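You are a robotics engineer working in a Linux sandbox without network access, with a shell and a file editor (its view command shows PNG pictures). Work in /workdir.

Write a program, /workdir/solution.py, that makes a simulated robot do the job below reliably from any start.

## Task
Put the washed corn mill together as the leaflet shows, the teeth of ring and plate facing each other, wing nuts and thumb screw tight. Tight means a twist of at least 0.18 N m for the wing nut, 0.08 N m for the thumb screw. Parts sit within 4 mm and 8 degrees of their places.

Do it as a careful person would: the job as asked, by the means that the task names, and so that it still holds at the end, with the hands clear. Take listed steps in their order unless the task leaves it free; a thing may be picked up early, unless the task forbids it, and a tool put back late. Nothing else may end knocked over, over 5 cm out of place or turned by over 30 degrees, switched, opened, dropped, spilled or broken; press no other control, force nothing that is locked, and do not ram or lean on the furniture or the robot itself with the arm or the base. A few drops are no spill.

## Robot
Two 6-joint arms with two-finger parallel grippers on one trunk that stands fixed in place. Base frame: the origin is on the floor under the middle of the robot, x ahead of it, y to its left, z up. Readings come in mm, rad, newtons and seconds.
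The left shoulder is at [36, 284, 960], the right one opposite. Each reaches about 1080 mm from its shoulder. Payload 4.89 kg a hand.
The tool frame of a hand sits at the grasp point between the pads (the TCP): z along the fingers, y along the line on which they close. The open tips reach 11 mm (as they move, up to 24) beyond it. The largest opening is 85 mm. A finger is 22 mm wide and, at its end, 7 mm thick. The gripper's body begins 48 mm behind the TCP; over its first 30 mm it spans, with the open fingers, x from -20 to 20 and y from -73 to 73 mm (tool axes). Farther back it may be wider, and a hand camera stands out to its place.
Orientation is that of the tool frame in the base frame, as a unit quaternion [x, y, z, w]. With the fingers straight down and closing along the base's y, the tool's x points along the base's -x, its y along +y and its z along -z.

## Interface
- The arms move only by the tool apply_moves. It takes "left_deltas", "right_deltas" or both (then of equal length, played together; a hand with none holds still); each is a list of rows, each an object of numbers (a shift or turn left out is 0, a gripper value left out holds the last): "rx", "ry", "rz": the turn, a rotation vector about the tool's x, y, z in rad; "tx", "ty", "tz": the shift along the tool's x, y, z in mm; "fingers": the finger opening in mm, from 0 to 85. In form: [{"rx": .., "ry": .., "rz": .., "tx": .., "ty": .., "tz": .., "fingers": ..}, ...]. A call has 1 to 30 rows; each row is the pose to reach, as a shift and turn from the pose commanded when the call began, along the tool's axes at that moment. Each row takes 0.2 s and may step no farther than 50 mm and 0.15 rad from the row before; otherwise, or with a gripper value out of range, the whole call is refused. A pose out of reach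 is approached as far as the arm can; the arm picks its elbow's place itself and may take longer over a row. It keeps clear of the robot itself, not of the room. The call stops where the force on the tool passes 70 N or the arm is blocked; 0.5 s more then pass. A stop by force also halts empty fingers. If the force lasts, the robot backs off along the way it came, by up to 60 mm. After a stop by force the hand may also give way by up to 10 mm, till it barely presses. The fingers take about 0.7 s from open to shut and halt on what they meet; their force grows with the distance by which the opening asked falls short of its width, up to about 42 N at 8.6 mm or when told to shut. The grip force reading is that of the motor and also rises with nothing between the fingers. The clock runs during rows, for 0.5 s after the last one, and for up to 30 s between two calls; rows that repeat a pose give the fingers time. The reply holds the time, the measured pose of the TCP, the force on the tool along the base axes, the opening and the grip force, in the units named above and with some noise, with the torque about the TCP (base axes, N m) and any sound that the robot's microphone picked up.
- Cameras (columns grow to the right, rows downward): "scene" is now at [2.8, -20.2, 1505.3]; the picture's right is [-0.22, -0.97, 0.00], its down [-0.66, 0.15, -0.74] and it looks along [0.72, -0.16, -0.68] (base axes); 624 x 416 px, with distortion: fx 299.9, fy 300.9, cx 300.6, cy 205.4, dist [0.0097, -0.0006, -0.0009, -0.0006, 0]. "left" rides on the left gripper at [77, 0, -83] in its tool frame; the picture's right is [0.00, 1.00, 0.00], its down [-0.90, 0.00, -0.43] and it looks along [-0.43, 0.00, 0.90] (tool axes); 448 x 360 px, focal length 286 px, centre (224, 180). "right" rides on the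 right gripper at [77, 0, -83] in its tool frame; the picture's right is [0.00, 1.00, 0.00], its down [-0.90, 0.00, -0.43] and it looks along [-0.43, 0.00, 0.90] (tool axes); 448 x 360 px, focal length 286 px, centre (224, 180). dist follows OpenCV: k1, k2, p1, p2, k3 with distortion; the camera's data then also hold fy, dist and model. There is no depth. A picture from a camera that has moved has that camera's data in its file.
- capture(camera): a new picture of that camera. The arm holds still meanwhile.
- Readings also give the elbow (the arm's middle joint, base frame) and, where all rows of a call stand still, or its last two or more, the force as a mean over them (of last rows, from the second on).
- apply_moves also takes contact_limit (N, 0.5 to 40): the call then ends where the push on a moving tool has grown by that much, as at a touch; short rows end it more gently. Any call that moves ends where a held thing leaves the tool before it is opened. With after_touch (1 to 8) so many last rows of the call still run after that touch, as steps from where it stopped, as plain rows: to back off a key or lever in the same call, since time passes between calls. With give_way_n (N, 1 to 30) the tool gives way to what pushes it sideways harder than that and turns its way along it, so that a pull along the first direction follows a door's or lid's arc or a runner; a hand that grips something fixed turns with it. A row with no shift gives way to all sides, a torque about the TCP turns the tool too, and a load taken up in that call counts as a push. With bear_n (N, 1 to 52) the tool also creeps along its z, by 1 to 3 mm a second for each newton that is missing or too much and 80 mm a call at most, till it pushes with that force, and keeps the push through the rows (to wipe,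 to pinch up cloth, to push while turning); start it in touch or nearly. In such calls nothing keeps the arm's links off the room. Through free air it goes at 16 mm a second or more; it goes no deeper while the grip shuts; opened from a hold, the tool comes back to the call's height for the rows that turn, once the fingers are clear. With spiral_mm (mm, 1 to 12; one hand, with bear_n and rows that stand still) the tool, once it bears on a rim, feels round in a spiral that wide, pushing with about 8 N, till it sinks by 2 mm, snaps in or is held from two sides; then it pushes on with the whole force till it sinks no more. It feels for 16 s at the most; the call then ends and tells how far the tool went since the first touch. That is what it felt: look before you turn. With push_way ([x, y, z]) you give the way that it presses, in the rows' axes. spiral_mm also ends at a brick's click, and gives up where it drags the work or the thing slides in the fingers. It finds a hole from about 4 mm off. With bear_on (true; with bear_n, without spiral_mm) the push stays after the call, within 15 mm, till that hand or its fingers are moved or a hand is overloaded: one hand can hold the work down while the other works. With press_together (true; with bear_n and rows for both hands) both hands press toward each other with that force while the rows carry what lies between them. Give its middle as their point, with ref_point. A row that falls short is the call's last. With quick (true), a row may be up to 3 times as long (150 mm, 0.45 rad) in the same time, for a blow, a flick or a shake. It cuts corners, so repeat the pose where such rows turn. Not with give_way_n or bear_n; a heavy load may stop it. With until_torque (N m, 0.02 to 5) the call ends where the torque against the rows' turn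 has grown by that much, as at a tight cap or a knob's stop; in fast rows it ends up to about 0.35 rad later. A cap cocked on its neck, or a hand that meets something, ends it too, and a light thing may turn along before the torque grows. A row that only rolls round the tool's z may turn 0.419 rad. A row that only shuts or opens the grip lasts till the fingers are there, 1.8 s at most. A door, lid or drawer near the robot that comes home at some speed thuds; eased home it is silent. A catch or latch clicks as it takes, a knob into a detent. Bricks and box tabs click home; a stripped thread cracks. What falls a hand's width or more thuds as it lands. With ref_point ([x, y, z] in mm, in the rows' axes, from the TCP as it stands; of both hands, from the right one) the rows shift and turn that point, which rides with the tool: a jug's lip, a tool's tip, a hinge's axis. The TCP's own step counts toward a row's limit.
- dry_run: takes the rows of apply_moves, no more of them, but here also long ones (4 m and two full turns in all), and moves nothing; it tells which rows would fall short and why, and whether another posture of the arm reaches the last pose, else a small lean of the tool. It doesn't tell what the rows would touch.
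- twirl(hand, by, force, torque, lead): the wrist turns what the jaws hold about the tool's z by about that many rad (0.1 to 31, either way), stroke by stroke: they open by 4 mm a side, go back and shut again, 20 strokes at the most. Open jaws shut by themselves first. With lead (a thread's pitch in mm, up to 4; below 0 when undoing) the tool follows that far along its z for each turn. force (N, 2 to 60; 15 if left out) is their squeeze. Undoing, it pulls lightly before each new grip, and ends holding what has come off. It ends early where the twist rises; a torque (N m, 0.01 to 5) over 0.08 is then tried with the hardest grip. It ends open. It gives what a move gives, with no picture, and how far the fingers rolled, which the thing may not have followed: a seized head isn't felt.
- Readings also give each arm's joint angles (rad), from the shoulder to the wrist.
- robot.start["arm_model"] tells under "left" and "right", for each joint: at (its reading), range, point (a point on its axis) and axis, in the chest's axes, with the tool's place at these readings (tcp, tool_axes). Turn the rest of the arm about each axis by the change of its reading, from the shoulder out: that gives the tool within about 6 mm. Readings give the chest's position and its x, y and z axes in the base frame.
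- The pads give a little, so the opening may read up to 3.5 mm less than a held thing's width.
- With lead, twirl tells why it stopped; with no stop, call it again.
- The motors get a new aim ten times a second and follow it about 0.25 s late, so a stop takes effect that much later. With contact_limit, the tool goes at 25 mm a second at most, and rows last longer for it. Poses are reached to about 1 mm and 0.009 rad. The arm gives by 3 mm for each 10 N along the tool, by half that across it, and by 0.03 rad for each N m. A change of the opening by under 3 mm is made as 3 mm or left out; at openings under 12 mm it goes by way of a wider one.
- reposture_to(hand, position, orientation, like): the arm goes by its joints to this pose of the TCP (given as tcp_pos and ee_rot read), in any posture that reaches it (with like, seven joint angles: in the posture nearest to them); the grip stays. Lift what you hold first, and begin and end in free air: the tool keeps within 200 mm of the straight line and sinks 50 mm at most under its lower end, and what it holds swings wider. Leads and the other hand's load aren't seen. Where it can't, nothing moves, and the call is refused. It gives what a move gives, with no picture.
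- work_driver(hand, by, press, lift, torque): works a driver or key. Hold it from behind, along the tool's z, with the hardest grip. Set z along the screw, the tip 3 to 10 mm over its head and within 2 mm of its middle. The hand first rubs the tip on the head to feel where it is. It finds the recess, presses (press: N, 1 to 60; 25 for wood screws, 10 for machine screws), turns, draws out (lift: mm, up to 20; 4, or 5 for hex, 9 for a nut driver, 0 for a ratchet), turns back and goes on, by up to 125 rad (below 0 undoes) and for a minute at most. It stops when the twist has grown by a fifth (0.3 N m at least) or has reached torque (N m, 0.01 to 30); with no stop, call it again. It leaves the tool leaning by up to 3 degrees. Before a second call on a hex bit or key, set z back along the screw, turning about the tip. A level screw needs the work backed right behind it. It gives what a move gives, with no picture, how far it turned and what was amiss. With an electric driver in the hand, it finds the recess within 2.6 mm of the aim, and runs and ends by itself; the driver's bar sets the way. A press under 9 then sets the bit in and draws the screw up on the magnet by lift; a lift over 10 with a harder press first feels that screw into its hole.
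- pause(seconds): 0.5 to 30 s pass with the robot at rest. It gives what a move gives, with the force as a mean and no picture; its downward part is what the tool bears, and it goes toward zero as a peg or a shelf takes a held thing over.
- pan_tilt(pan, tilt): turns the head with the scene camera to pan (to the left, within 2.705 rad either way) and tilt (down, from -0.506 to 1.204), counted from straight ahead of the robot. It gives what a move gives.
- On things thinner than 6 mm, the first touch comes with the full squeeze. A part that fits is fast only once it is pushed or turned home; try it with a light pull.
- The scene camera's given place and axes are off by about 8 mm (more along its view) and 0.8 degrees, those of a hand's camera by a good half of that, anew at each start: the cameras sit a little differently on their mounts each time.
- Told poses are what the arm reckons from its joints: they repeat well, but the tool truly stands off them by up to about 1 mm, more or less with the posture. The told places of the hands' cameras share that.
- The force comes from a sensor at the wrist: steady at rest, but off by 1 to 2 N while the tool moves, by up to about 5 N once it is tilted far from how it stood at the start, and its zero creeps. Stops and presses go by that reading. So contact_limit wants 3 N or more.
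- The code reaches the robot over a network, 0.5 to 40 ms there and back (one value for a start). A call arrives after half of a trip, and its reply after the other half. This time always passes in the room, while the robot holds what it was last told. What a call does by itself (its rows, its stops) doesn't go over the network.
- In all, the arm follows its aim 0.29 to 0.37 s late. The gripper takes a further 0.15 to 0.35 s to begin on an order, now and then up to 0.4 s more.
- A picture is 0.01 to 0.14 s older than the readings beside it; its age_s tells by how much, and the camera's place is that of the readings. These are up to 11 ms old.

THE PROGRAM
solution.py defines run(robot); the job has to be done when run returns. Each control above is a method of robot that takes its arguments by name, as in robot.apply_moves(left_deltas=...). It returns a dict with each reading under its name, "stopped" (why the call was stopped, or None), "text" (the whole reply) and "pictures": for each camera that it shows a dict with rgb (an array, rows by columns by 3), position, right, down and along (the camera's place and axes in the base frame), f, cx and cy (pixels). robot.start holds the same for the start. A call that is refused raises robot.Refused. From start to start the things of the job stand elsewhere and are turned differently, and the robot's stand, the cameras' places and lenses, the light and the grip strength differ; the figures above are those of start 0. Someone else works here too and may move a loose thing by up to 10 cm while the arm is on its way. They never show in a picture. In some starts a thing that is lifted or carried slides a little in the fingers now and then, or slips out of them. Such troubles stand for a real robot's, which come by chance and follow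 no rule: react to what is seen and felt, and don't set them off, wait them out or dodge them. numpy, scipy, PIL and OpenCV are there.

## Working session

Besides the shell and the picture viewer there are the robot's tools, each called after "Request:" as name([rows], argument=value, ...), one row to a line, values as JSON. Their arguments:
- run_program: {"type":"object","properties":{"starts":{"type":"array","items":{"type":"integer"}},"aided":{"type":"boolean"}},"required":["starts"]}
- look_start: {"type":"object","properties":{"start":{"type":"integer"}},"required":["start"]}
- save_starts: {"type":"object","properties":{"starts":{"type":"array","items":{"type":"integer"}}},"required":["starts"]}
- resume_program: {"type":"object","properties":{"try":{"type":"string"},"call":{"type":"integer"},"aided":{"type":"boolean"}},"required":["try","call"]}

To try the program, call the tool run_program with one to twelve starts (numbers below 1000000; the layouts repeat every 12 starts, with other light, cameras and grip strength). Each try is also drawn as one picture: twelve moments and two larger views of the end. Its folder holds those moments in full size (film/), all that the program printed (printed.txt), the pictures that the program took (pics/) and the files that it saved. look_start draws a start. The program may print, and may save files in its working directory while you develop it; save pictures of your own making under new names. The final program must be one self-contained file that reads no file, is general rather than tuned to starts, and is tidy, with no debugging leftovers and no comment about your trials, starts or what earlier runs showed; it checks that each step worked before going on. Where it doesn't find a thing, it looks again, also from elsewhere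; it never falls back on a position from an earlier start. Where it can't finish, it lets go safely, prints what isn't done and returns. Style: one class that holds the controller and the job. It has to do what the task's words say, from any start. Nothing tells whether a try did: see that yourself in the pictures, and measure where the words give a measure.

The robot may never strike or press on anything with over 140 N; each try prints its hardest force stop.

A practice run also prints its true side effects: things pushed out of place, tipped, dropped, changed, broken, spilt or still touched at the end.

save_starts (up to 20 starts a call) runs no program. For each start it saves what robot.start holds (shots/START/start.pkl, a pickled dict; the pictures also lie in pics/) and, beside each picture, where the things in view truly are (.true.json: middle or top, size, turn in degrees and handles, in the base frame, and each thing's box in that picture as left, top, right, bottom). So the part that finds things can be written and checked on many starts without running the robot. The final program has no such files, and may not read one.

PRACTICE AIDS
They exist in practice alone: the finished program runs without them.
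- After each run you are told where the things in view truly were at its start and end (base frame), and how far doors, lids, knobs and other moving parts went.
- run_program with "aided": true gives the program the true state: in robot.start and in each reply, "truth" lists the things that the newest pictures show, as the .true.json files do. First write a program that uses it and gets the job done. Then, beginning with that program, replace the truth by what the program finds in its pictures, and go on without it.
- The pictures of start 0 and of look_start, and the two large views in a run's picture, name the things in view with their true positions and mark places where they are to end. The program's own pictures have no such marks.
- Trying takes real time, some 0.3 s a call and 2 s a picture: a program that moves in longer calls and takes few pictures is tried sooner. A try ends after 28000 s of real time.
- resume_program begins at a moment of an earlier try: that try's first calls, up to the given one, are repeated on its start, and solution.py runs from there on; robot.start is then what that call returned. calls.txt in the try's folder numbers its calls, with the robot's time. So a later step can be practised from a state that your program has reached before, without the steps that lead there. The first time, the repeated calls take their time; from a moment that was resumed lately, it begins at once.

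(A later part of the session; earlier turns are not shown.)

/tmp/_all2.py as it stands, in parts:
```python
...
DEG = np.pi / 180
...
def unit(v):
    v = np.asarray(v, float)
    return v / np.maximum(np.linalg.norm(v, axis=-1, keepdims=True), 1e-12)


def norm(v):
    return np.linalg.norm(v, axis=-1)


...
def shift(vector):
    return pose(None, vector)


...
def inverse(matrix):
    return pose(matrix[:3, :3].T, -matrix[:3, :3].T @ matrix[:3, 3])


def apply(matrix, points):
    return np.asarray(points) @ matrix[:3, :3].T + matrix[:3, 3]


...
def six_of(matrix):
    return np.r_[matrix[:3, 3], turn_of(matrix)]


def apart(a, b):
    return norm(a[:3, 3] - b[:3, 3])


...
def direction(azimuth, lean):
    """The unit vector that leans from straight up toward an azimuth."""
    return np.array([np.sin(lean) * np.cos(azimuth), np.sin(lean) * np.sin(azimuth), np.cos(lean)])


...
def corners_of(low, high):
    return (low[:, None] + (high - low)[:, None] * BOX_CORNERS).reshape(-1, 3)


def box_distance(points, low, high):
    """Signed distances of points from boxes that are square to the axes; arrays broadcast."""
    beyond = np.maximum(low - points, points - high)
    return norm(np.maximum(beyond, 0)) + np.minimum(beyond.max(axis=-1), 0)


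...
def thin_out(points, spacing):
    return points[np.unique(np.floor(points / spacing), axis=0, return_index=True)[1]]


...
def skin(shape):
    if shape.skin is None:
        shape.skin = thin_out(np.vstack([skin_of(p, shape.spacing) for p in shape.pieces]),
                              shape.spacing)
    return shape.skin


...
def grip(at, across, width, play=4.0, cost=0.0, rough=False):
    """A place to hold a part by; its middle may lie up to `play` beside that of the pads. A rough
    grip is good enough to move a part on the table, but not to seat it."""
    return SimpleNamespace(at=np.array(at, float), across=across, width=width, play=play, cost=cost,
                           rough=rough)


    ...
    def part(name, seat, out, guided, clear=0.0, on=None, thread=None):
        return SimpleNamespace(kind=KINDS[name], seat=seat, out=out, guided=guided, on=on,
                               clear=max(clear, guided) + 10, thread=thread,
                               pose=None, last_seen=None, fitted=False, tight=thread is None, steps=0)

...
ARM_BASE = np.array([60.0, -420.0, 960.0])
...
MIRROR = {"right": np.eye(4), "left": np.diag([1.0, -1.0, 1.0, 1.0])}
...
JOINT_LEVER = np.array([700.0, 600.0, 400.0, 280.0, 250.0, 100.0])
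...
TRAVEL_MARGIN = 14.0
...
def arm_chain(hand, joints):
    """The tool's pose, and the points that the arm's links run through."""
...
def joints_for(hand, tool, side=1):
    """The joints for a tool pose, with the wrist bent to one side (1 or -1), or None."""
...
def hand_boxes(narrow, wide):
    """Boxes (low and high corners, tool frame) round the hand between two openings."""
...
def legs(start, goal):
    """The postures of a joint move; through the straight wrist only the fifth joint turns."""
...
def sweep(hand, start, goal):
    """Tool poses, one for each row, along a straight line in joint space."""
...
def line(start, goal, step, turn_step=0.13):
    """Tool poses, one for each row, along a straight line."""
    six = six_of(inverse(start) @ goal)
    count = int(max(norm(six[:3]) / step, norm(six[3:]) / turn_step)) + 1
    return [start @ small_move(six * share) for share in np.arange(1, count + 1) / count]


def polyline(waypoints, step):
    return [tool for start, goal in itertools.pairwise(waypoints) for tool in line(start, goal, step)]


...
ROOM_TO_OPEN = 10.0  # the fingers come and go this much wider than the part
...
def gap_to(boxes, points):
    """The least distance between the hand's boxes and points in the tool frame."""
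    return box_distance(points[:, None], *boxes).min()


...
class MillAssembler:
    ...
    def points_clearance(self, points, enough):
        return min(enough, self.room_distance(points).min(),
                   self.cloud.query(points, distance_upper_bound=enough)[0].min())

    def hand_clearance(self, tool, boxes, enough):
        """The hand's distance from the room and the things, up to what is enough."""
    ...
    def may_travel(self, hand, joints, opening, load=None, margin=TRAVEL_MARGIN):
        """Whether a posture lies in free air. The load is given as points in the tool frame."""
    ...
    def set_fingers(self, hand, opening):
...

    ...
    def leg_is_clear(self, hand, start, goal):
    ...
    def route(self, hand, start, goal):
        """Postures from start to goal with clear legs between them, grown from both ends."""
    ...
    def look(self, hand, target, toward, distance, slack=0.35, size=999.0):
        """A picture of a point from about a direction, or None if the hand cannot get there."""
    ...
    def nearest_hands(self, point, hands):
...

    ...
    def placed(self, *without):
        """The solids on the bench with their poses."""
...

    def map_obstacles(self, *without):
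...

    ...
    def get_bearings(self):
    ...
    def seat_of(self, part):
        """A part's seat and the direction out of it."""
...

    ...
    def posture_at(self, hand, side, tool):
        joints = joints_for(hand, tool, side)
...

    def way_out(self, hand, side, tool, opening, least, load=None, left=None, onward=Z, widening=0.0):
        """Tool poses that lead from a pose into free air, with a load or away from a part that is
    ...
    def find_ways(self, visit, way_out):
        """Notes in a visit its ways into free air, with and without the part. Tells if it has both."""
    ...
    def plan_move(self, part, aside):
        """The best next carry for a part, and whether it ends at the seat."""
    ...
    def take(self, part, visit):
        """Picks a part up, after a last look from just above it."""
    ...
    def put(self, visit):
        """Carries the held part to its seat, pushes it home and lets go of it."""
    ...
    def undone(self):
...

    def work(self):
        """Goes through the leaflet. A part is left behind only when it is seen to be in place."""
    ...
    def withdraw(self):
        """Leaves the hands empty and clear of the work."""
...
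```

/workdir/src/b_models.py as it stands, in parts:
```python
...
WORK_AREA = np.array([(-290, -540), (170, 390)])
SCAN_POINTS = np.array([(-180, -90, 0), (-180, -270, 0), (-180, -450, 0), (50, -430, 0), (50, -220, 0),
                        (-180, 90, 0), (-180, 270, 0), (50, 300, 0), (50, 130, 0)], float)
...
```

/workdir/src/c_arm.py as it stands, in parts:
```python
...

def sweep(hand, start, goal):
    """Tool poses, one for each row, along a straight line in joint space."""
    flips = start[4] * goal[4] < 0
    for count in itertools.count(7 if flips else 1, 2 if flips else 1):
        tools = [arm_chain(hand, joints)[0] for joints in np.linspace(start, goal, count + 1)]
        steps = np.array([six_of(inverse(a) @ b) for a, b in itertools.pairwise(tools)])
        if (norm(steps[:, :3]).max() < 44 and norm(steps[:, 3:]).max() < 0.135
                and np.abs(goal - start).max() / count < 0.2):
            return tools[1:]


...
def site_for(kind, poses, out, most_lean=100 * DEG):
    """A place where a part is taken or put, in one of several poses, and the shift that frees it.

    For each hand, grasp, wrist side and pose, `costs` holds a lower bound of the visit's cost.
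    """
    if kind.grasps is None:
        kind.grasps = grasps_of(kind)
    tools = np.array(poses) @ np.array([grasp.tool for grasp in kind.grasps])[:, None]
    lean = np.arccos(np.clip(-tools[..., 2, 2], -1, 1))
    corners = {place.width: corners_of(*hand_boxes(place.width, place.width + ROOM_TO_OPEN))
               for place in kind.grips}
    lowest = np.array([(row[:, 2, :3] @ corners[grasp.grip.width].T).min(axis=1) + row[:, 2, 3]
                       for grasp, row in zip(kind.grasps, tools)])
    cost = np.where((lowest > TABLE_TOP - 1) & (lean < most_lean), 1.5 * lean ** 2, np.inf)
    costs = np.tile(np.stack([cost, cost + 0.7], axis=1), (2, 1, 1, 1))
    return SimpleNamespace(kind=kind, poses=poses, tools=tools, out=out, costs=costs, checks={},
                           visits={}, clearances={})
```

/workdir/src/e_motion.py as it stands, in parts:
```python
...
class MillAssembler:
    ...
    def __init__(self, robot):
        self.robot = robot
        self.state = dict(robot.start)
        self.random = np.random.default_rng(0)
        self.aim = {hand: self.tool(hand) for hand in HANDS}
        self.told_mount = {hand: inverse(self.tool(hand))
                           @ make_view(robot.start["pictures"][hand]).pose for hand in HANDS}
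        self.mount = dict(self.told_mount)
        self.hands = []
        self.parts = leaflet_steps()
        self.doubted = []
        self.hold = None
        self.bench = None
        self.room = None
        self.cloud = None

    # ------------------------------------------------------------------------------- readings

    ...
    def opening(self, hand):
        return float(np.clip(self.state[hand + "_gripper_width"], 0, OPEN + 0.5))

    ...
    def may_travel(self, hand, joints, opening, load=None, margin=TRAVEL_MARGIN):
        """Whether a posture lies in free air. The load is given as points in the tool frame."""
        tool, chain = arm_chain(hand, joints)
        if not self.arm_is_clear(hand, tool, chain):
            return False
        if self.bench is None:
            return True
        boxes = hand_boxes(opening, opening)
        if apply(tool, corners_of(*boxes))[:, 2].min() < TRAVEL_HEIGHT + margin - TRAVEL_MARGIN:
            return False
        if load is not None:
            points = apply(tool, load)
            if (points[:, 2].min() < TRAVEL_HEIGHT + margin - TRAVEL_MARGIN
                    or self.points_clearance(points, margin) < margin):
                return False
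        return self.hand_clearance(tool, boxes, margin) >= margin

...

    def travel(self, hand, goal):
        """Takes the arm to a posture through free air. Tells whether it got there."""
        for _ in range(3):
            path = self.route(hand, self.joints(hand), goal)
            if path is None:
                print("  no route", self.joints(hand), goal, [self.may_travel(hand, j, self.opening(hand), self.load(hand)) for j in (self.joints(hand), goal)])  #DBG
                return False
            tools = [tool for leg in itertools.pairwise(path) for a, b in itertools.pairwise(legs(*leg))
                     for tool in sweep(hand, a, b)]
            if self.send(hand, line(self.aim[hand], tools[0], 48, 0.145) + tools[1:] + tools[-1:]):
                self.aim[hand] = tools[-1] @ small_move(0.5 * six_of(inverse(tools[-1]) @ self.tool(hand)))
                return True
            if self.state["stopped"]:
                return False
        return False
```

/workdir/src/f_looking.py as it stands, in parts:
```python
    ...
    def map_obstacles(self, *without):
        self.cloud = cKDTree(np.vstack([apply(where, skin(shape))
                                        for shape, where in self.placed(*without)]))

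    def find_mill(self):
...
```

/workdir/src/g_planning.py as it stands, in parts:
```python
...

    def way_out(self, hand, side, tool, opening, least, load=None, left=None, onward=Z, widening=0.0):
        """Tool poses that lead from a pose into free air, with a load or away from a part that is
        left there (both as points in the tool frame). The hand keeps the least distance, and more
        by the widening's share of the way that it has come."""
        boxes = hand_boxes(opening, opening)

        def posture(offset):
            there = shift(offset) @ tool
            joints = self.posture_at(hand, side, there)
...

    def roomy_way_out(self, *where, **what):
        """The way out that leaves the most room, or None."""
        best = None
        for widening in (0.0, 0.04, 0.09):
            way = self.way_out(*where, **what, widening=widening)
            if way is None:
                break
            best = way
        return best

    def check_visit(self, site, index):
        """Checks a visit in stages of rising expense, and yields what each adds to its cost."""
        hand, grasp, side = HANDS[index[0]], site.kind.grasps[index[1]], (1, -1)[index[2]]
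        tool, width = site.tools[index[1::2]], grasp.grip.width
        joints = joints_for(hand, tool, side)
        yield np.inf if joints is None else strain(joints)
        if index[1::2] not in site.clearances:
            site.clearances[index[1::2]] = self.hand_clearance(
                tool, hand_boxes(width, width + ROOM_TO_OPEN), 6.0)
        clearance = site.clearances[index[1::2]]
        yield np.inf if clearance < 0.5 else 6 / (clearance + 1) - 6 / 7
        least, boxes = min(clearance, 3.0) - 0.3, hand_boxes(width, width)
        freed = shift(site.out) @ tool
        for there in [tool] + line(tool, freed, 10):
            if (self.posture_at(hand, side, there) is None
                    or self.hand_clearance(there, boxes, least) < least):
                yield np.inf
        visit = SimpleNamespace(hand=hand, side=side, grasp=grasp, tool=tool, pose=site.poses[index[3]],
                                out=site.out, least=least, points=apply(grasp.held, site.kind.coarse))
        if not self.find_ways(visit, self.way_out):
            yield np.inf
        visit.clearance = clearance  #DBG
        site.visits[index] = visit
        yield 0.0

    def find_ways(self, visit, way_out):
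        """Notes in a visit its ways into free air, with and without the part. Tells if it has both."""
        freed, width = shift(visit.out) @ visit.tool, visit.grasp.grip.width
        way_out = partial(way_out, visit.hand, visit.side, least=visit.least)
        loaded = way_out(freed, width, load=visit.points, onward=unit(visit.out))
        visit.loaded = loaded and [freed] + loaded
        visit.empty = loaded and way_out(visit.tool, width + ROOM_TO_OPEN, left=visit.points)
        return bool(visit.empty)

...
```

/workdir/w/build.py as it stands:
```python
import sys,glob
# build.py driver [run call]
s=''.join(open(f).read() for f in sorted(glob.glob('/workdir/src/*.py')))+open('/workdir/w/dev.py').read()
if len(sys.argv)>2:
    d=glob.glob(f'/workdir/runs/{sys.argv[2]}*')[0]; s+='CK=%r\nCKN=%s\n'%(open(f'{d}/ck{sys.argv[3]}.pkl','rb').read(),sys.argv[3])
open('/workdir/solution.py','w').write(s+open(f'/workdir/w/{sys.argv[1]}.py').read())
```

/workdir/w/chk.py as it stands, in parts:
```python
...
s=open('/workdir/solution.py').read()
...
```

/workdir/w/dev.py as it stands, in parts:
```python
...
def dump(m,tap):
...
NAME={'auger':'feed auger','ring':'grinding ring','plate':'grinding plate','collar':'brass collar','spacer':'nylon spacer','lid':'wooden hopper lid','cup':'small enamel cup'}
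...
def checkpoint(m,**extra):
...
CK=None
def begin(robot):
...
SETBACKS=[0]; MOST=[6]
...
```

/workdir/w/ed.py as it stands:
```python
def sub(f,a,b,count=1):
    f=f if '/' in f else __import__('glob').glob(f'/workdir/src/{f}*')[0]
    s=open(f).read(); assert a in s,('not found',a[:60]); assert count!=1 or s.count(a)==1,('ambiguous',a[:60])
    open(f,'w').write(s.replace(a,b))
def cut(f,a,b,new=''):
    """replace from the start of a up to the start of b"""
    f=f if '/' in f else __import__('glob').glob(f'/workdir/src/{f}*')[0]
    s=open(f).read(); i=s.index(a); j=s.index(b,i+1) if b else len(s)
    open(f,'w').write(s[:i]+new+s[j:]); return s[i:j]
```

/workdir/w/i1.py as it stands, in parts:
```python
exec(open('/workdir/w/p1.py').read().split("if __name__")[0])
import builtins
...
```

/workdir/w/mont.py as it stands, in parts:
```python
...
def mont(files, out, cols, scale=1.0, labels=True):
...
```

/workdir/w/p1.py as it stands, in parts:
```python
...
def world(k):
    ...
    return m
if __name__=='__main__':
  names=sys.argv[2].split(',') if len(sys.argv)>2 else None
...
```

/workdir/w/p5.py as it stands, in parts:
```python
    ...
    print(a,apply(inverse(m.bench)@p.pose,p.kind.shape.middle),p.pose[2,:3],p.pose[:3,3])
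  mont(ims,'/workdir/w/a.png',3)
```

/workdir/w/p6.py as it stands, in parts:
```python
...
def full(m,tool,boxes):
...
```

```bash
cd /workdir && cat > /tmp/e1.py <<'E'
exec(open('/workdir/w/ed.py').read())
cut('c_',"    tools = np.array(poses) @","    cost = np.where((lowest",'''    heights = np.float32(poses)[:, 2] @ np.float32([grasp.tool for grasp in kind.grasps])
    lean = np.arccos(np.clip(-heights[..., 2], -1, 1))
    corners = {place.width: np.float32(corners_of(*hand_boxes(place.width, place.width + ROOM_TO_OPEN)))
               for place in kind.grips}
    lowest = np.array([(row[:, :3] @ corners[grasp.grip.width].T).min(axis=1) + row[:, 3]
                       for grasp, row in zip(kind.grasps, heights)])
''')
sub('c_',"""poses=poses, tools=tools, out=out, costs=costs, checks={},
                           visits={}, clearances={})""","poses=poses, out=out, costs=costs, checks={}, visits={}, clearances={})")
sub('g_',"tool, width = site.tools[index[1::2]], grasp.grip.width","tool, width = site.poses[index[3]] @ grasp.tool, grasp.grip.width")
sub('c_','''def sweep(hand, start, goal):''','''def sweep(hand, start, goal, step):''')
sub('c_',"norm(steps[:, :3]).max() < 44","norm(steps[:, :3]).max() < step")
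sub('b_',"SCAN_POINTS =","SAFE_AREA = np.array([(-170, -400), (30, 300)])  # what falls here stays on the table and in reach\nSCAN_POINTS =")
sub('f_','''        self.cloud = cKDTree(np.vstack([apply(where, skin(shape))
                                        for shape, where in self.placed(*without)]))
''','''        points = np.vstack([apply(where, skin(shape)) for shape, where in self.placed(*without)])
        self.cloud = cKDTree(points)
        self.tall_things = cKDTree(thin_out(points[points[:, 2] > self.bench[2, 3] + 25][::5, :2], 4))
''')
sub('e_',"        self.cloud = None\n","        self.cloud = None\n        self.tall_things = None\n")
sub('e_','''    def travel(self, hand, goal):
        """Takes the arm to a posture through free air. Tells whether it got there."""
''','''    def risk(self, tools, load):
        """For each tool pose: how bad it would be if the load fell from there."""
        middle = (load.min(axis=0) + load.max(axis=0)) / 2
        points = np.array(tools)[:, :3] @ np.r_[middle, 1]
        local = apply(inverse(self.bench), points)
        beside = self.tall_things.query(points[:, :2])[0] - min(norm(load - middle).max(), 50)
        astray = np.maximum(box_distance(local[:, :2], *SAFE_AREA), 0)
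        return (local[:, 2] / 130) ** 2 + np.clip(4 - beside / 5, 0, 6) + np.minimum(astray / 30, 6) ** 2

    def made_safer(self, hand, path, load):
        """Bends a loaded arm's path toward where a fall would do little harm."""
        def risk(postures):
            return sum(30 + np.abs(b - a) @ JOINT_LEVER * self.risk(
                [arm_chain(hand, joints)[0] for joints in np.linspace(a, b, 7)], load).mean()
                for leg in itertools.pairwise(postures) for a, b in itertools.pairwise(legs(*leg)))

        least = risk(path)
        for _ in range(300):
            first = self.random.integers(len(path) - 1)
            last = min(first + self.random.integers(1, 4), len(path) - 1)
            near = self.random.dirichlet(np.ones(last + 1 - first)) @ path[first:last + 1]
            tool = shift(self.random.normal(size=3) * (90, 60, 40)) @ arm_chain(hand, near)[0]
            via = joints_for(hand, tool, 1 if near[4] > 0 else -1)
            if via is None or abs(via[4]) < 0.3:
                continue
            trial = path[:first + 1] + [via] + path[last:]
            if (risk(trial) < least and self.leg_is_clear(hand, path[first], via)
                    and self.leg_is_clear(hand, via, path[last])):
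                path, least = trial, risk(trial)
        return path

    def travel(self, hand, goal):
        """Takes the arm to a posture through free air. Tells whether it got there."""
        load = self.load(hand)
''')
sub('e_','''            tools = [tool for leg in itertools.pairwise(path) for a, b in itertools.pairwise(legs(*leg))
                     for tool in sweep(hand, a, b)]
''','''            if load is not None:
                path = self.made_safer(hand, path, load)
            tools = [tool for leg in itertools.pairwise(path) for a, b in itertools.pairwise(legs(*leg))
                     for tool in sweep(hand, a, b, 44 if load is None else 28)]
''')
cut('g_',"    def way_out(","    def check_visit",'''    def ways_out(self, hand, side, tool, opening, least, load=None, left=None, leads=(), widening=0.0):
        """Pairs of tool poses that lead from a pose into free air, with a load or away from a part
        that is left there (both as points in the tool frame). Leads are further shifts to begin
        with. The hand keeps the least distance, and more by the widening's share of its way."""
        boxes = hand_boxes(opening, opening)

        def posture(offset):
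            there = shift(offset) @ tool
            joints = self.posture_at(hand, side, there)
            more = widening * min(norm(offset), 80)
            if joints is None or self.hand_clearance(there, boxes, least + more) < least + more:
                return None
            if load is not None and self.points_clearance(apply(there, load), 4 + more / 2) < 4 + more / 2:
                return None
            if left is not None and gap_to(boxes, left - offset @ tool[:3, :3]) < 1.5:
                return None
            return joints

        homeward = unit((apply(MIRROR[hand], ARM_BASE) - tool[:3, 3]) * (1, 1, 0))
        back, start = -tool[:3, 2], joints_for(hand, tool, side)
        level = unit(back * (1, 1, 0) + 0.01 * homeward)
        up = Z + 0.2 * homeward * (start is None or start[2] < 0.7)
        sideways = [way * np.cross(Z, homeward) + 10 * homeward + 8 * Z for way in (110, -110)]
        for first in [0 * Z, 30 * back, *leads, 80 * back, 60 * unit(homeward + Z),
                      60 * level + 8 * Z, 130 * level + 16 * Z, 170 * level + 20 * Z, *sideways]:
            count = int(norm(first) / 8)
            if any(posture(first * (n + 1) / count) is None for n in range(count)):
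                continue
            for rise in np.r_[0:40:8, 40:260:16]:
                joints = posture(first + rise * up)
                if joints is None:
                    break
                if self.may_travel(hand, joints, opening, load, TRAVEL_MARGIN + 5) and (
                        left is None
                        or gap_to(boxes, left - (first + rise * up) @ tool[:3, :3]) > TRAVEL_MARGIN + 5):
                    yield [shift(first) @ tool, shift(first + rise * up) @ tool]
                    break

    def any_way_out(self, *where, **what):
        return next(self.ways_out(*where, **what), None)

    def best_way_out(self, hand, side, tool, opening, least, load=None, left=None, leads=()):
        """The way out that leaves the most room and, with a load, has the least risk; or None."""
        def risk(way):
            risks = self.risk(polyline([tool] + way, 8), load)
            return risks.sum() + 5 * risks[-1]

        if load is not None:
            leads = [*leads] + [length * self.bench[:3, :3] @ direction(azimuth * DEG, 72 * DEG)
                                for azimuth in (0, 90, 135, 180, 225, 270) for length in (45, 85)]
        for widening in (0.09, 0.04, 0.0):
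            ways = self.ways_out(hand, side, tool, opening, least, load, left, leads, widening)
            way = next(ways, None) if load is None else min(ways, key=risk, default=None)
            if way is not None:
                return way
        return None

''')
sub('g_',"self.find_ways(visit, self.way_out)","self.find_ways(visit, self.any_way_out)")
sub('g_',"load=visit.points, onward=unit(visit.out))","load=visit.points, leads=[25 * unit(visit.out)])")
for f in ('h_','j_'): sub(f,"roomy_way_out","best_way_out",0)
E
python /tmp/e1.py && python w/build.py t4 && python w/chk.py
cat > w/r1.py <<'E'
exec(open('/workdir/w/p1.py').read().split("if __name__")[0])
import builtins
def print(*a,**k): pass
ims=[]
for k in map(int,sys.argv[1].split(',')):
    m=world(k); im=np.full((520,1000,3),255,np.uint8)
    px=lambda P:(lambda L:np.c_[430-L[:,1],200-L[:,0]])(apply(inverse(m.bench),P)).astype(np.int32)
    m.map_obstacles()
    for q in px(m.cloud.data[::3]): cv2.circle(im,tuple(q),0,(190,190,190))
    cv2.line(im,(0,495),(1000,495),(0,0,0))
    for i,p in enumerate(m.parts):
        for hop in range(3):
            m.map_obstacles(p); pl,seat=m.plan_move(p,False)
            if pl is None: break
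            t=time.time()
            for v in (pl.take,pl.put): m.find_ways(v,m.best_way_out)
            t1=time.time(); h=pl.take.hand
            m.hold=SimpleNamespace(part=p,hand=h,held=pl.take.grasp.held); m.state[h+'_gripper_width']=pl.take.grasp.grip.width
            path=m.route(h,joints_for(h,pl.take.loaded[-1],pl.take.side),joints_for(h,pl.put.loaded[-1],pl.put.side))
            path=m.made_safer(h,path,m.load(h)); m.hold=None
            T=[pl.take.tool]+pl.take.loaded+[tool for leg in itertools.pairwise(path) for a,b in itertools.pairwise(legs(*leg)) for tool in sweep(h,a,b,28)]+pl.put.loaded[::-1]+[pl.put.tool]
            P=np.array([apply(x@pl.take.grasp.held,p.kind.shape.middle) for x in T])
            col=tuple(int(c) for c in cv2.cvtColor(np.uint8([[[i*14,255,200]]]),cv2.COLOR_HSV2BGR)[0,0])
            cv2.polylines(im,[px(P)],False,col,1,cv2.LINE_AA); cv2.putText(im,'%s %d'%(p.kind.name[:4],P[:,2].max()-740),tuple(px(P)[0]),0,0.45,col)
            builtins.print(k,p.kind.name[:5],len(path),len(T),'%.1f %.1f'%(t1-t,time.time()-t1),end=' | ')
            p.pose=pl.put.pose
            if seat: break
        p.pose=m.seat_of(p)[0]; p.fitted=True
    ims.append(im)
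mont(ims,'/workdir/w/a.png',1)
E
OMP_NUM_THREADS=1 python w/r1.py 0,4
```

```text
undefined {'CKN'} unused ['true_world']
0 auger 4 18 0.8 1.2 | 0 ring 3 19 0.8 0.4 | 0 plate 5 28 1.3 2.2 | 0 plate 3 18 0.8 0.8 | 0 colla 5 22 0.9 1.2 | 0 yoke 2 39 0.7 0.3 | 0 wing  5 40 0.8 1.6 | 0 wing  6 40 0.6 1.3 | 0 wing  2 13 1.1 0.3 | 0 wing  6 31 0.8 1.9 | 0 space 6 34 1.0 1.5 | 0 space 7 30 0.8 1.5 | 0 crank 3 15 0.4 0.4 | 0 thumb 3 21 0.8 0.4 | 0 thumb 6 26 0.7 1.2 | 0 hoppe 4 33 1.3 2.2 | 0 lid 6 30 0.8 3.5 | 0 cup 5 41 1.7 4.7 | 4 auger 3 16 0.8 0.6 | 4 ring 3 18 0.8 0.8 | 4 plate 5 29 1.5 3.2 | 4 colla 3 28 0.7 0.8 | 4 yoke 3 26 0.7 0.6 | 4 wing  7 37 0.7 2.2 | 4 wing  6 40 0.9 1.0 | 4 wing  5 27 0.6 0.8 | 4 space 3 23 0.7 0.6 | 4 crank 5 18 0.5 0.8 | 4 thumb 5 37 0.6 1.1 | 4 hoppe 3 17 1.3 1.8 | 4 lid 5 39 1.9 2.2 | 4 cup 6 41 2.1 5.9 | 
```

View /workdir/w/a.png

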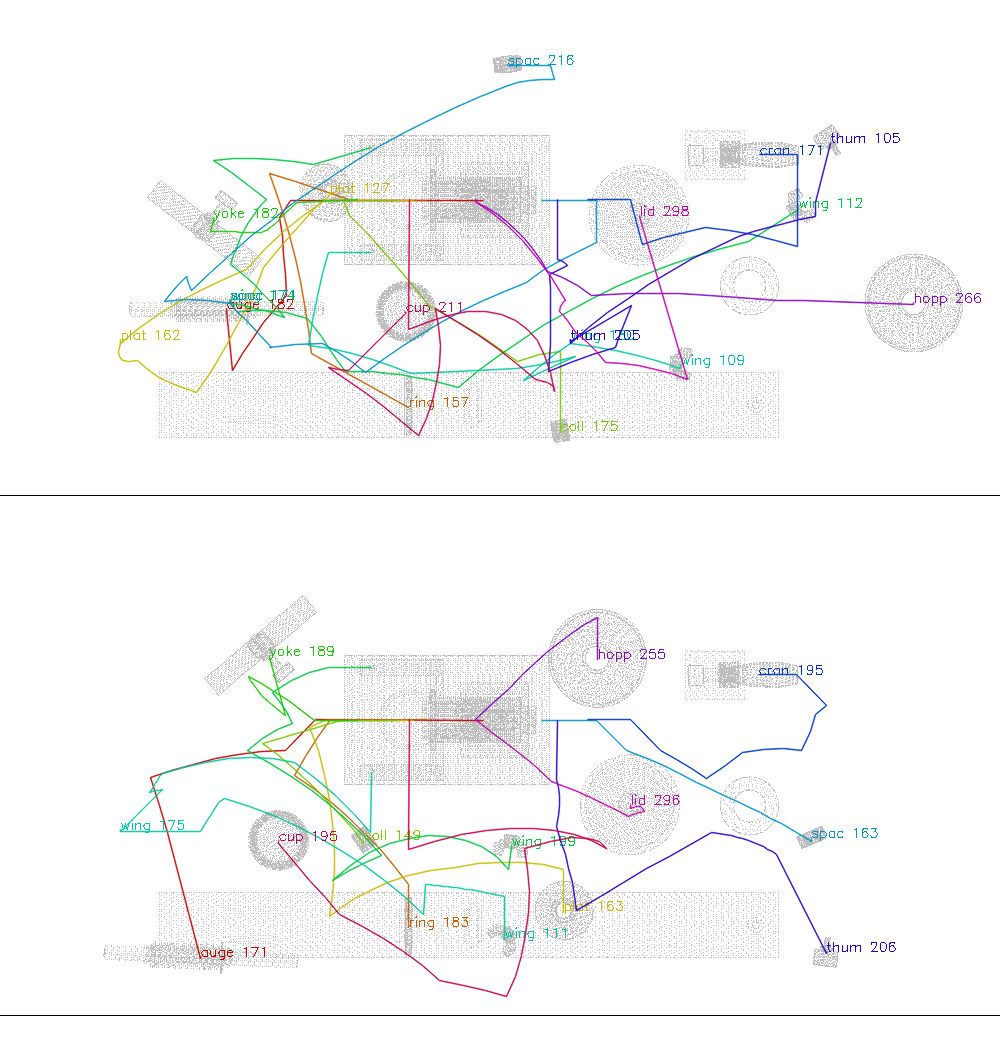

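```bash
cd /workdir && cat > w/t10.py <<'E'

# practice-only: lets go of the load at random moments to exercise the recovery
DROPS=2; TIGHTEN=False; LOOK=True; FUSE=(1,17); ONLY=None
class Clumsy(MillAssembler):
    def send(s,hand,tools,fingers=None,**o):
        h=s.hold
        if h is None or h.hand!=hand or fingers is not None: return super().send(hand,tools,fingers,**o)
        if not hasattr(h,'fuse'): h.fuse=s.dice.uniform(*FUSE) if getattr(h.part,'drops',0)<DROPS else 1e9
        prev=s.aim[hand]
        for k,t in enumerate(tools):
            h.fuse-=max(0.2,apart(prev,t)/25*('contact_limit' in o)); prev=t
            if h.fuse<0: break
        else: return super().send(hand,tools,fingers,**o)
        a=max(k-4,0)
        if a and not super().send(hand,tools[:a],**o): return False
        T=tools[a:k+(2 if 'contact_limit' in o else 4)]
        rows=[dict(zip(("tx","ty","tz","rx","ry","rz"),six_of(inverse(s.aim[hand])@t).round(5).tolist())) for t in T]
        rows[k-a]['fingers']=min(h.opening+14,85)
        s.robot.apply_moves(**{hand+'_deltas':rows},**o)
        s.state=s.robot.apply_moves(**{hand+'_deltas':[dict(fingers=0)]}); s.aim[hand]=s.tool(hand)
        s.state['stopped']='left the tool'; h.fuse=1e9; h.part.drops=getattr(h.part,'drops',0)+1; SETBACKS[0]-=1; h.part.steps=min(h.part.steps,2)
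        s.fell=h.part,apply(tools[k]@h.held,h.part.kind.shape.middle)
        print('DROP',h.part.kind.name,'from',apply(inverse(s.bench),s.fell[1]).round())
        return False
    def recover(s):
        super().recover()
        if getattr(s,'fell',None) and LOOK:
            (part,at),s.fell=s.fell,None; s.map_obstacles(); s.robot.tag='drop%d %s'%(s.robot.n,part.kind.name); at=at*(1,1,0)+(0,0,760); t=None
            for toward in (direction(np.pi,0.3),direction(2.1,0.8),direction(-2.1,0.8)):
                for hand in s.nearest_hands(at,s.hands):
                    if s.look(hand,at,s.bench[:3,:3]@toward,300,slack=0.6) is not None: break
                tr=[t for t in s.robot.truth or [] if t['name']==NAME.get(part.kind.name,part.kind.name) and all(p is part or p.pose is None or p.kind is not part.kind or norm(apply(p.pose,p.kind.shape.middle)-t['centre'])>10 for p in s.parts)]
                if tr: t=tr[0]; at=np.array(t['centre'])
            print('LANDED',s.robot.tag,t and (apply(inverse(s.bench),at).round(),t['size'],t.get('tilt')),'near seat' if part.pose is not None else ''); s.robot.tag=''; checkpoint(s)
    def scan(s,targets,toward=Z):
        return super().scan(targets,toward) if toward[2]>0.99 else []
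MillAssembler=Clumsy
def run(robot):
    m=begin(robot); MOST[0]=2; m.dice=np.random.default_rng(int(abs(robot.start['pictures']['left']['rgb'].sum())) if CK is None else CKN)
    try:
        if CK is None: m.get_bearings()
        for p in m.parts:
            if not TIGHTEN and p.thread: p.guided_=p.guided
        if not TIGHTEN: m.undone=lambda:[p for p in m.parts if not p.fitted and not getattr(p,'skip',0)]
        while m.undone():
            try: m.work()
            except Setback as e:
                p=m.undone()[0]; print('SKIP',p.kind.name,e); m.doubted=[]
                for q in m.parts:
                    if q is p or q.on is p or q.kind.name in {'auger':('plate','collar','spacer','crank','thumb screw'),'yoke':('wing nut',)}.get(p.kind.name,()): q.skip=1
                if m.hold: h=m.hold.hand; m.hold.part.pose=None; m.hold=None; m.set_fingers(h,85)
        m.withdraw()
    except Exception: print(traceback.format_exc())
    dump(m,m.robot)
E
python w/build.py t10 && python w/chk.py
```

```text
undefined {'CKN'} unused ['assemble', 'true_world']
```

Request:
run_program(starts=[72,73,79,81,82], aided=true)

```text
start 72: the program ran to its end; ended at 3076 s after 1193 calls; force stops 0; side effects: none; picture: runs/030_start72/film.png
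truly, at the start (base frame, mm): feed auger middle [774.0, 169.0, 756.0], turned 88.0 degrees; grinding ring middle [673.0, -9.0, 777.0], turned -90.0 degrees; grinding plate middle [889.0, 70.0, 754.0], turned 106.0 degrees; brass collar middle [649.0, -161.0, 759.0], turned -79.0 degrees; yoke middle [863.0, 186.0, 758.0], turned 142.0 degrees; nylon spacer middle [1014.0, -107.0, 753.0], turned 3.0 degrees; crank middle [925.0, -359.0, 830.0], turned -90.0 degrees; hopper middle [777.0, -514.0, 778.0], turned -175.0 degrees; wooden hopper lid middle [864.0, -239.0, 757.0], turned 17.0 degrees; small enamel cup middle [769.0, -7.0, 757.0], turned -33.0 degrees; wing nut middle [716.0, -281.0, 747.0], turned -5.0 degrees; wing nut middle [872.0, -399.0, 747.0], turned 33.0 degrees; thumb screw middle [937.0, -430.0, 746.0], turned 126.0 degrees
truly, at the end (base frame, mm): feed auger middle [880.0, -81.0, 889.0], turned -90.0 degrees; grinding ring middle [732.0, 197.0, 769.0], turned -1.0 degrees; grinding plate middle [880.0, -14.0, 888.0], turned -91.0 degrees; brass collar middle [880.0, 4.0, 888.0], turned 90.0 degrees; yoke middle [880.0, 41.0, 884.0], turned -90.0 degrees; nylon spacer middle [880.0, -144.0, 889.0], turned 90.0 degrees; crank middle [880.0, -190.0, 845.0], turned -90.0 degrees; hopper middle [880.0, -76.0, 954.0], turned 123.0 degrees; wooden hopper lid middle [880.0, -76.0, 1002.0], turned 113.0 degrees; small enamel cup middle [881.0, -8.0, 772.0], turned -55.0 degrees; wing nut middle [716.0, -281.0, 747.0], turned -5.0 degrees; wing nut middle [872.0, -399.0, 747.0], turned 33.0 degrees; thumb screw middle [880.0, -161.0, 919.0], turned 90.0 degrees

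start 73: the program ran to its end; ended at 2836 s after 1152 calls; force stops 0; side effects: cm lid was dropped, not set down; cm plate was dropped, not set down; picture: runs/030_start73/film.png
truly, at the start (base frame, mm): feed auger middle [676.0, 335.0, 764.0], turned -90.0 degrees; grinding ring middle [673.0, 191.0, 777.0], turned -90.0 degrees; grinding plate middle [653.0, -95.0, 757.0], turned -3.0 degrees; brass collar middle [744.0, 15.0, 751.0], turned -14.0 degrees; yoke middle [882.0, 390.0, 758.0], turned 117.0 degrees; nylon spacer middle [747.0, 368.0, 753.0], turned -175.0 degrees; crank middle [925.0, -159.0, 830.0], turned -90.0 degrees; hopper middle [833.0, -215.0, 778.0], turned -96.0 degrees; wooden hopper lid middle [935.0, 0.0, 757.0], turned 108.0 degrees; small enamel cup middle [774.0, 251.0, 757.0], turned -86.0 degrees; wing nut middle [745.0, 165.0, 747.0], turned -64.0 degrees; wing nut middle [631.0, -243.0, 747.0], turned 172.0 degrees; thumb screw middle [730.0, -123.0, 746.0], turned 42.0 degrees
truly, at the end (base frame, mm): feed auger middle [880.0, 119.0, 889.0], turned -90.0 degrees; grinding ring middle [858.0, 201.0, 760.0], turned -29.0 degrees; grinding plate middle [806.0, 134.0, 758.0], turned 0.0 degrees; yoke middle [880.0, 241.0, 884.0], turned -91.0 degrees; nylon spacer middle [880.0, 59.0, 889.0], turned 90.0 degrees; crank middle [882.0, 13.0, 845.0], turned -90.0 degrees; hopper middle [880.0, 125.0, 954.0], turned -169.0 degrees; wooden hopper lid middle [881.0, 126.0, 1002.0], turned 174.0 degrees; small enamel cup middle [814.0, 288.0, 757.0], turned -62.0 degrees; wing nut middle [718.0, 39.0, 747.0], turned -98.0 degrees; wing nut middle [828.0, 228.0, 886.0], turned -157.0 degrees; thumb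 screw middle [878.0, 42.0, 919.0], turned -118.0 degrees

start 79: the program ran to its end; ended at 2165 s after 816 calls; force stops 0; side effects: cm hopper on the floor; cm hopper was dropped, not set down; cm auger was dropped, not set down; cm ring was dropped, not set down; picture: runs/030_start79/film.png
truly, at the start (base frame, mm): feed auger middle [676.0, 135.0, 764.0], turned -90.0 degrees; grinding ring middle [673.0, -9.0, 777.0], turned -90.0 degrees; grinding plate middle [673.0, -123.0, 760.0], turned -100.0 degrees; brass collar middle [782.0, -153.0, 751.0], turned -129.0 degrees; yoke middle [933.0, 167.0, 758.0], turned -149.0 degrees; nylon spacer middle [671.0, -309.0, 761.0], turned -79.0 degrees; crank middle [925.0, -359.0, 830.0], turned -90.0 degrees; hopper middle [785.0, -491.0, 778.0], turned 164.0 degrees; wooden hopper lid middle [925.0, -213.0, 757.0], turned 147.0 degrees; small enamel cup middle [771.0, 128.0, 757.0], turned 158.0 degrees; wing nut middle [794.0, 29.0, 747.0], turned 90.0 degrees; wing nut middle [670.0, -415.0, 747.0], turned 152.0 degrees; thumb screw middle [677.0, -261.0, 754.0], turned -161.0 degrees
truly, at the end (base frame, mm): feed auger middle [770.0, 277.0, 756.0], turned 165.0 degrees; grinding ring middle [880.0, -27.0, 889.0], turned -90.0 degrees; grinding plate middle [673.0, -123.0, 760.0], turned -100.0 degrees; brass collar middle [782.0, -153.0, 751.0], turned -129.0 degrees; yoke middle [880.0, 41.0, 884.0], turned -90.0 degrees; nylon spacer middle [671.0, -309.0, 761.0], turned -79.0 degrees; crank middle [925.0, -359.0, 830.0], turned -90.0 degrees; hopper middle [378.0, -541.0, 31.0], turned 103.0 degrees; wooden hopper lid middle [911.0, -212.0, 757.0], turned 147.0 degrees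; small enamel cup middle [881.0, -9.0, 769.0], turned -69.0 degrees; wing nut middle [762.0, 14.0, 747.0], turned 86.0 degrees; wing nut middle [932.0, 28.0, 891.0], turned -16.0 degrees; thumb screw middle [677.0, -261.0, 754.0], turned -161.0 degrees

start 81: the program ran to its end; ended at 2721 s after 1076 calls; force stops 0; side effects: none; picture: runs/030_start81/film.png
truly, at the start (base frame, mm): feed auger middle [676.0, 35.0, 764.0], turned -90.0 degrees; grinding ring middle [673.0, -109.0, 777.0], turned -90.0 degrees; grinding plate middle [800.0, -22.0, 768.0], turned 54.0 degrees; brass collar middle [621.0, -200.0, 751.0], turned -15.0 degrees; yoke middle [814.0, 131.0, 758.0], turned -100.0 degrees; nylon spacer middle [880.0, -313.0, 753.0], turned 74.0 degrees; crank middle [925.0, -459.0, 830.0], turned -90.0 degrees; hopper middle [649.0, -548.0, 778.0], turned 140.0 degrees; wooden hopper lid middle [756.0, -333.0, 758.0], turned -143.0 degrees; small enamel cup middle [808.0, 44.0, 757.0], turned -1.0 degrees; wing nut middle [888.0, -381.0, 747.0], turned -152.0 degrees; wing nut middle [803.0, -200.0, 749.0], turned 47.0 degrees; thumb screw middle [814.0, -546.0, 746.0], turned -56.0 degrees
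truly, at the end (base frame, mm): grinding ring middle [880.0, -126.0, 889.0], turned -90.0 degrees; grinding plate middle [880.0, -114.0, 888.0], turned -90.0 degrees; brass collar middle [880.0, -97.0, 888.0], turned -90.0 degrees; yoke middle [879.0, -58.0, 884.0], turned -90.0 degrees; nylon spacer middle [880.0, -242.0, 889.0], turned 91.0 degrees; crank middle [878.0, -288.0, 845.0], turned -90.0 degrees; hopper middle [880.0, -176.0, 954.0], turned -159.0 degrees; wooden hopper lid middle [879.0, -176.0, 1002.0], turned 172.0 degrees; small enamel cup middle [881.0, -109.0, 769.0], turned -67.0 degrees; wing nut middle [707.0, -226.0, 755.0], turned 150.0 degrees; wing nut middle [828.0, -72.0, 886.0], turned -80.0 degrees; thumb screw middle [793.0, -64.0, 746.0], turned -12.0 degrees

start 82: the program ran to its end; ended at 642 s after 210 calls; force stops 1, the hardest at 70 N; side effects: none; picture: runs/030_start82/film.png
truly, at the start (base frame, mm): feed auger middle [652.0, 104.0, 764.0], turned 68.0 degrees; grinding ring middle [673.0, -109.0, 777.0], turned -90.0 degrees; grinding plate middle [979.0, -293.0, 749.0], turned 148.0 degrees; brass collar middle [688.0, -371.0, 759.0], turned -100.0 degrees; yoke middle [777.0, 79.0, 758.0], turned -154.0 degrees; nylon spacer middle [737.0, -424.0, 753.0], turned 3.0 degrees; crank middle [925.0, -459.0, 830.0], turned -90.0 degrees; hopper middle [833.0, -517.0, 778.0], turned -67.0 degrees; wooden hopper lid middle [839.0, -303.0, 757.0], turned 172.0 degrees; small enamel cup middle [885.0, 116.0, 757.0], turned 13.0 degrees; wing nut middle [647.0, -311.0, 755.0], turned 132.0 degrees; wing nut middle [707.0, -158.0, 755.0], turned 111.0 degrees; thumb screw middle [645.0, -547.0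, 746.0], turned 94.0 degrees; new brass impeller middle [700.0, 330.0, 752.0], turned -90.0 degrees
truly, at the end (base frame, mm): feed auger middle [881.0, -101.0, 886.0], turned -93.0 degrees; grinding ring middle [673.0, -109.0, 777.0], turned -90.0 degrees; grinding plate middle [979.0, -293.0, 749.0], turned 148.0 degrees; brass collar middle [688.0, -371.0, 759.0], turned -100.0 degrees; yoke middle [777.0, 79.0, 758.0], turned -154.0 degrees; nylon spacer middle [737.0, -424.0, 753.0], turned 3.0 degrees; crank middle [925.0, -459.0, 830.0], turned -90.0 degrees; hopper middle [833.0, -517.0, 778.0], turned -67.0 degrees; wooden hopper lid middle [839.0, -303.0, 757.0], turned 172.0 degrees; small enamel cup middle [760.0, 134.0, 762.0], turned 128.0 degrees; wing nut middle [647.0, -311.0, 755.0], turned 132.0 degrees; wing nut middle [707.0, -158.0, 755.0], turned 111.0 degrees; thumb screw middle [645.0, -547.0, 746.0], turned 94.0 degrees
```

```bash
cd /workdir; cat > w/dr.sh <<'E'
#!/bin/bash
for d in /workdir/runs/$1*; do echo "== ${d##*/} $(grep checkpoint $d/log.txt | tail -1 | cut -c14-)"; grep -E "^DROP|^LANDED|^SKIP|^Setback|Error" $d/log.txt | grep -v "slipped out" | sed -E 's/\.0?([] ,])/\1/g; s/array//; s/None//; s/[(),]//g; s/^LANDED drop([0-9]+) [a-z ]+/->\1/; s/^DROP (.*) from/@\1/; s/^Setback: (the )?/!/; s/dev limit//' | tr '\n' ' ' | tr '@' '\n'; echo; done
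E
chmod +x w/dr.sh; w/dr.sh 030
```

```text
== 030_start72  1189 clock 3063.2 cpu 449 pic 178 MB 355

auger [-0 21 149] ->77[1 -50 149] [188 31 32] 136 near seat 
ring [-20 114 132] ->105[-82 123 3] [7 58 58] 90  
ring [-105 192 108] ->132[-111 192 3] [7 58 58] 90  !hand was held up. SKIP ring  
plate [-27 116 80] ->196[-47 121 9] [18 58 58] 90  
plate [-176 71 139] ->224[-95 106 9] [18 58 58] 90  
collar [-127 104 117] ->322[-144 115 8] [16 21 22] 90  
collar [-25 131 105] ->350[-99 53 10] [16 21 22] 126  
cup [-153 -2 115] ->384[-84 17 24] [60 57 35] 164  
yoke [-30 214 119] ->436[-22 219 18] [53 128 37] 0  
yoke [0 72 169] ->469[0 72 144] [53 128 37] 0  !yoke cannot be made out. !yoke is nowhere to be seen. SKIP yoke  
spacer [-139 -139 17] ->560[-137 -139 13] [12 26 27] 18 near seat 
lid [-61 -248 65] ->610[-60 -250 23] [100 98 35] 8  
crank [-37 -366 126] ->634[13 -268 13] [78 26 137] 89  
crank [-8 230 18] ->665[-7 230 13] [78 26 137] 89 near seat 
lid [-123 141 38] ->693[-130 134 18] [100 98 35] 1  
thumb screw [-86 -256 100] ->788[-87 -255 6] [24 13 29] 104  
thumb screw [-90 -256 85] ->815[-70 -252 6] [24 13 29] 104  
hopper [-101 -417 60] ->964[-97 -424 38] [96 96 76] 0  
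hopper [-133 -85 220] ->991[-85 -136 31] [96 96 76] 62  !yoke cannot be made out. 
cup [-180 -146 170] ->1131[-93 24 17] [60 57 35] 0  !cup has slid too far in the fingers. !cup has slid too far in the fingers. SKIP cup  
== 030_start73  1150 clock 2825.0 cpu 439 pic 158 MB 358

auger [-0 -25 150] ->75[0 -51 148] [188 31 32] 1 near seat 
ring [-187 21 62] ->102[-95 21 27] [7 58 58] 105  !cup is no longer where it was. SKIP ring  
plate [-0 63 149] ->166[-74 -36 17] [18 58 58] 82  !plate is no longer where it was. !plate is no longer where it was. SKIP plate  
collar [0 86 149] ->217[216 65 9] [16 21 22] 90  !collar is nowhere to be seen. !collar is nowhere to be seen. SKIP collar  
yoke [-23 218 117] ->323[14 241 25] [53 128 37] 86  
yoke [0 73 138] ->357[-0 71 143] [53 128 37] 0 near seat 
wing nut [-163 -159 53] ->404[-163 -136 6] [34 15 21] 89  !fingers did not close well on the wing nut. !fingers did not close well on the wing nut. SKIP wing nut  
wing nut [-170 -392 109] ->458[-149 -328 10] [34 15 21] 0  
spacer [0 -179 150] ->584[-137 -224 12] [12 26 27] 126  
spacer [-101 -205 106] ->612[-69 -191 5] [12 26 27] 90  
lid [-183 131 159] ->668[-191 174 29] [100 98 35] 0  
hopper [-151 -392 65] ->699[-117 -392 30] [96 96 76] 61  
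crank [35 -367 92] ->723[126 -358 12] [78 26 137] 89  
crank [119 -358 80] ->750[117 -366 12] [78 26 137] 89  
thumb screw [-142 -180 16] ->875[-149 -184 5] [24 13 29] 104 near seat 
thumb screw [-15 -128 200] ->902[-23 -127 14] [24 13 29] 0  
hopper [-0 -45 216] ->1070[0 -45 213] [96 96 76] 0 near seat 
lid [-17 88 298] ->1098[-153 308 17] [100 98 35] 1  !ring cannot be moved out of the way. !ring cannot be moved out of the way. SKIP cup  
== 030_start79  806 clock 2132.5 cpu 299 pic 126 MB 370

auger [-128 276 123] ->60[-115 282 16] [188 31 32] 37  
auger [-0 81 150] !left arm cannot get out of the way. SKIP auger  
ring [-85 88 161] ->142[-60 90 29] [7 58 58] 21  
ring [-1 27 150] ->180[3 27 41] [7 58 58] 37 near seat 
yoke [-10 217 65] ->319[2 230 18] [53 128 37] 0  !yoke is no longer where it was. 
wing nut [-123 -189 109] ->396[-158 -206 7] [34 15 21] 90  !fingers did not close well on the wing nut. 
wing nut [-112 244 47] ->443[-134 210 7] [34 15 21] 121  SKIP wing nut  
wing nut [-148 60 57] ->558[-115 62 7] [34 15 21] 90  !fingers did not close well on the wing nut. 
wing nut [-121 42 29] ->597[-121 46 7] [34 15 21] 90  !fingers did not close well on the wing nut. SKIP wing nut  
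hopper [-31 -208 207] ->637[-500 -520 -709] [96 96 76] 62  !hopper is nowhere to be seen. !hopper is nowhere to be seen. SKIP hopper  
cup [-93 21 53] ->727[-120 18 24] [60 57 35] 19  !cup is no longer where it was. 
cup [-135 28 59] ->769[-128 17 24] [60 57 35] 18  
== 030_start81  1066 clock 2689.3 cpu 316 pic 165 MB 391

auger [-1 -10 149] ->76[-0 -50 149] [188 31 32] 15 near seat 
ring [-31 88 163] ->108[14 183 3] [7 58 58] 90  
ring [11 183 91] ->139[10 180 3] [7 58 58] 90  
plate [-0 91 158] ->242[21 8 26] [18 58 58] 90  
plate [-1 62 150] ->274[-2 23 21] [18 58 58] 90  
yoke [-0 72 141] ->412[-1 72 144] [53 128 37] 0 near seat 
wing nut [-120 -82 91] ->438[-141 -66 7] [34 15 21] 90  !fingers did not close well on the wing nut. !fingers did not close well on the wing nut. SKIP wing nut  
wing nut [-74 -251 97] ->492[-71 -247 7] [34 15 21] 90  
wing nut [-110 30 161] ->520[-173 -96 15] [34 15 21] 159  
crank [-34 -236 120] ->694[-76 -152 29] [78 26 137] 81  
crank [-188 98 159] ->725[-167 92 17] [78 26 137] 94  
thumb screw [-13 -128 198] ->807[-71 -263 6] [24 13 29] 104  
thumb screw [-120 310 11] ->844[-121 307 6] [24 13 29] 104 near seat !fingers did not get round the thumb screw. !fingers did not close well on the thumb screw. SKIP thumb screw  
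hopper [-151 -419 93] ->927[-86 -403 31] [96 96 76] 61  
hopper [-0 -45 233] ->965[-0 -45 214] [96 96 76] 0 near seat 
lid [-0 -45 261] ->999[-1 -46 262] [100 98 35] 0 near seat 
cup [-78 257 96] ->1030[-77 259 17] [60 57 35] 0  
== 030_start82  208 clock 605.0 cpu 252 pic 31 MB 241

auger [-0 114 150] ->63[-3 123 19] [188 31 32] 36  
cup [9 268 67] ->101[-120 264 22] [60 57 35] 169  
auger [-0 19 151] !left arm cannot get out of the way. !fingers did not get round the auger. SKIP auger  !fingers did not close well on the auger. !fingers did not close well on the auger. SKIP ring  !arm did not get through. SKIP yoke  !fingers did not close well on the auger. !auger is no longer where it was. SKIP hopper  !yoke cannot be moved out of the way. !yoke cannot be moved out of the way. SKIP cup  
```

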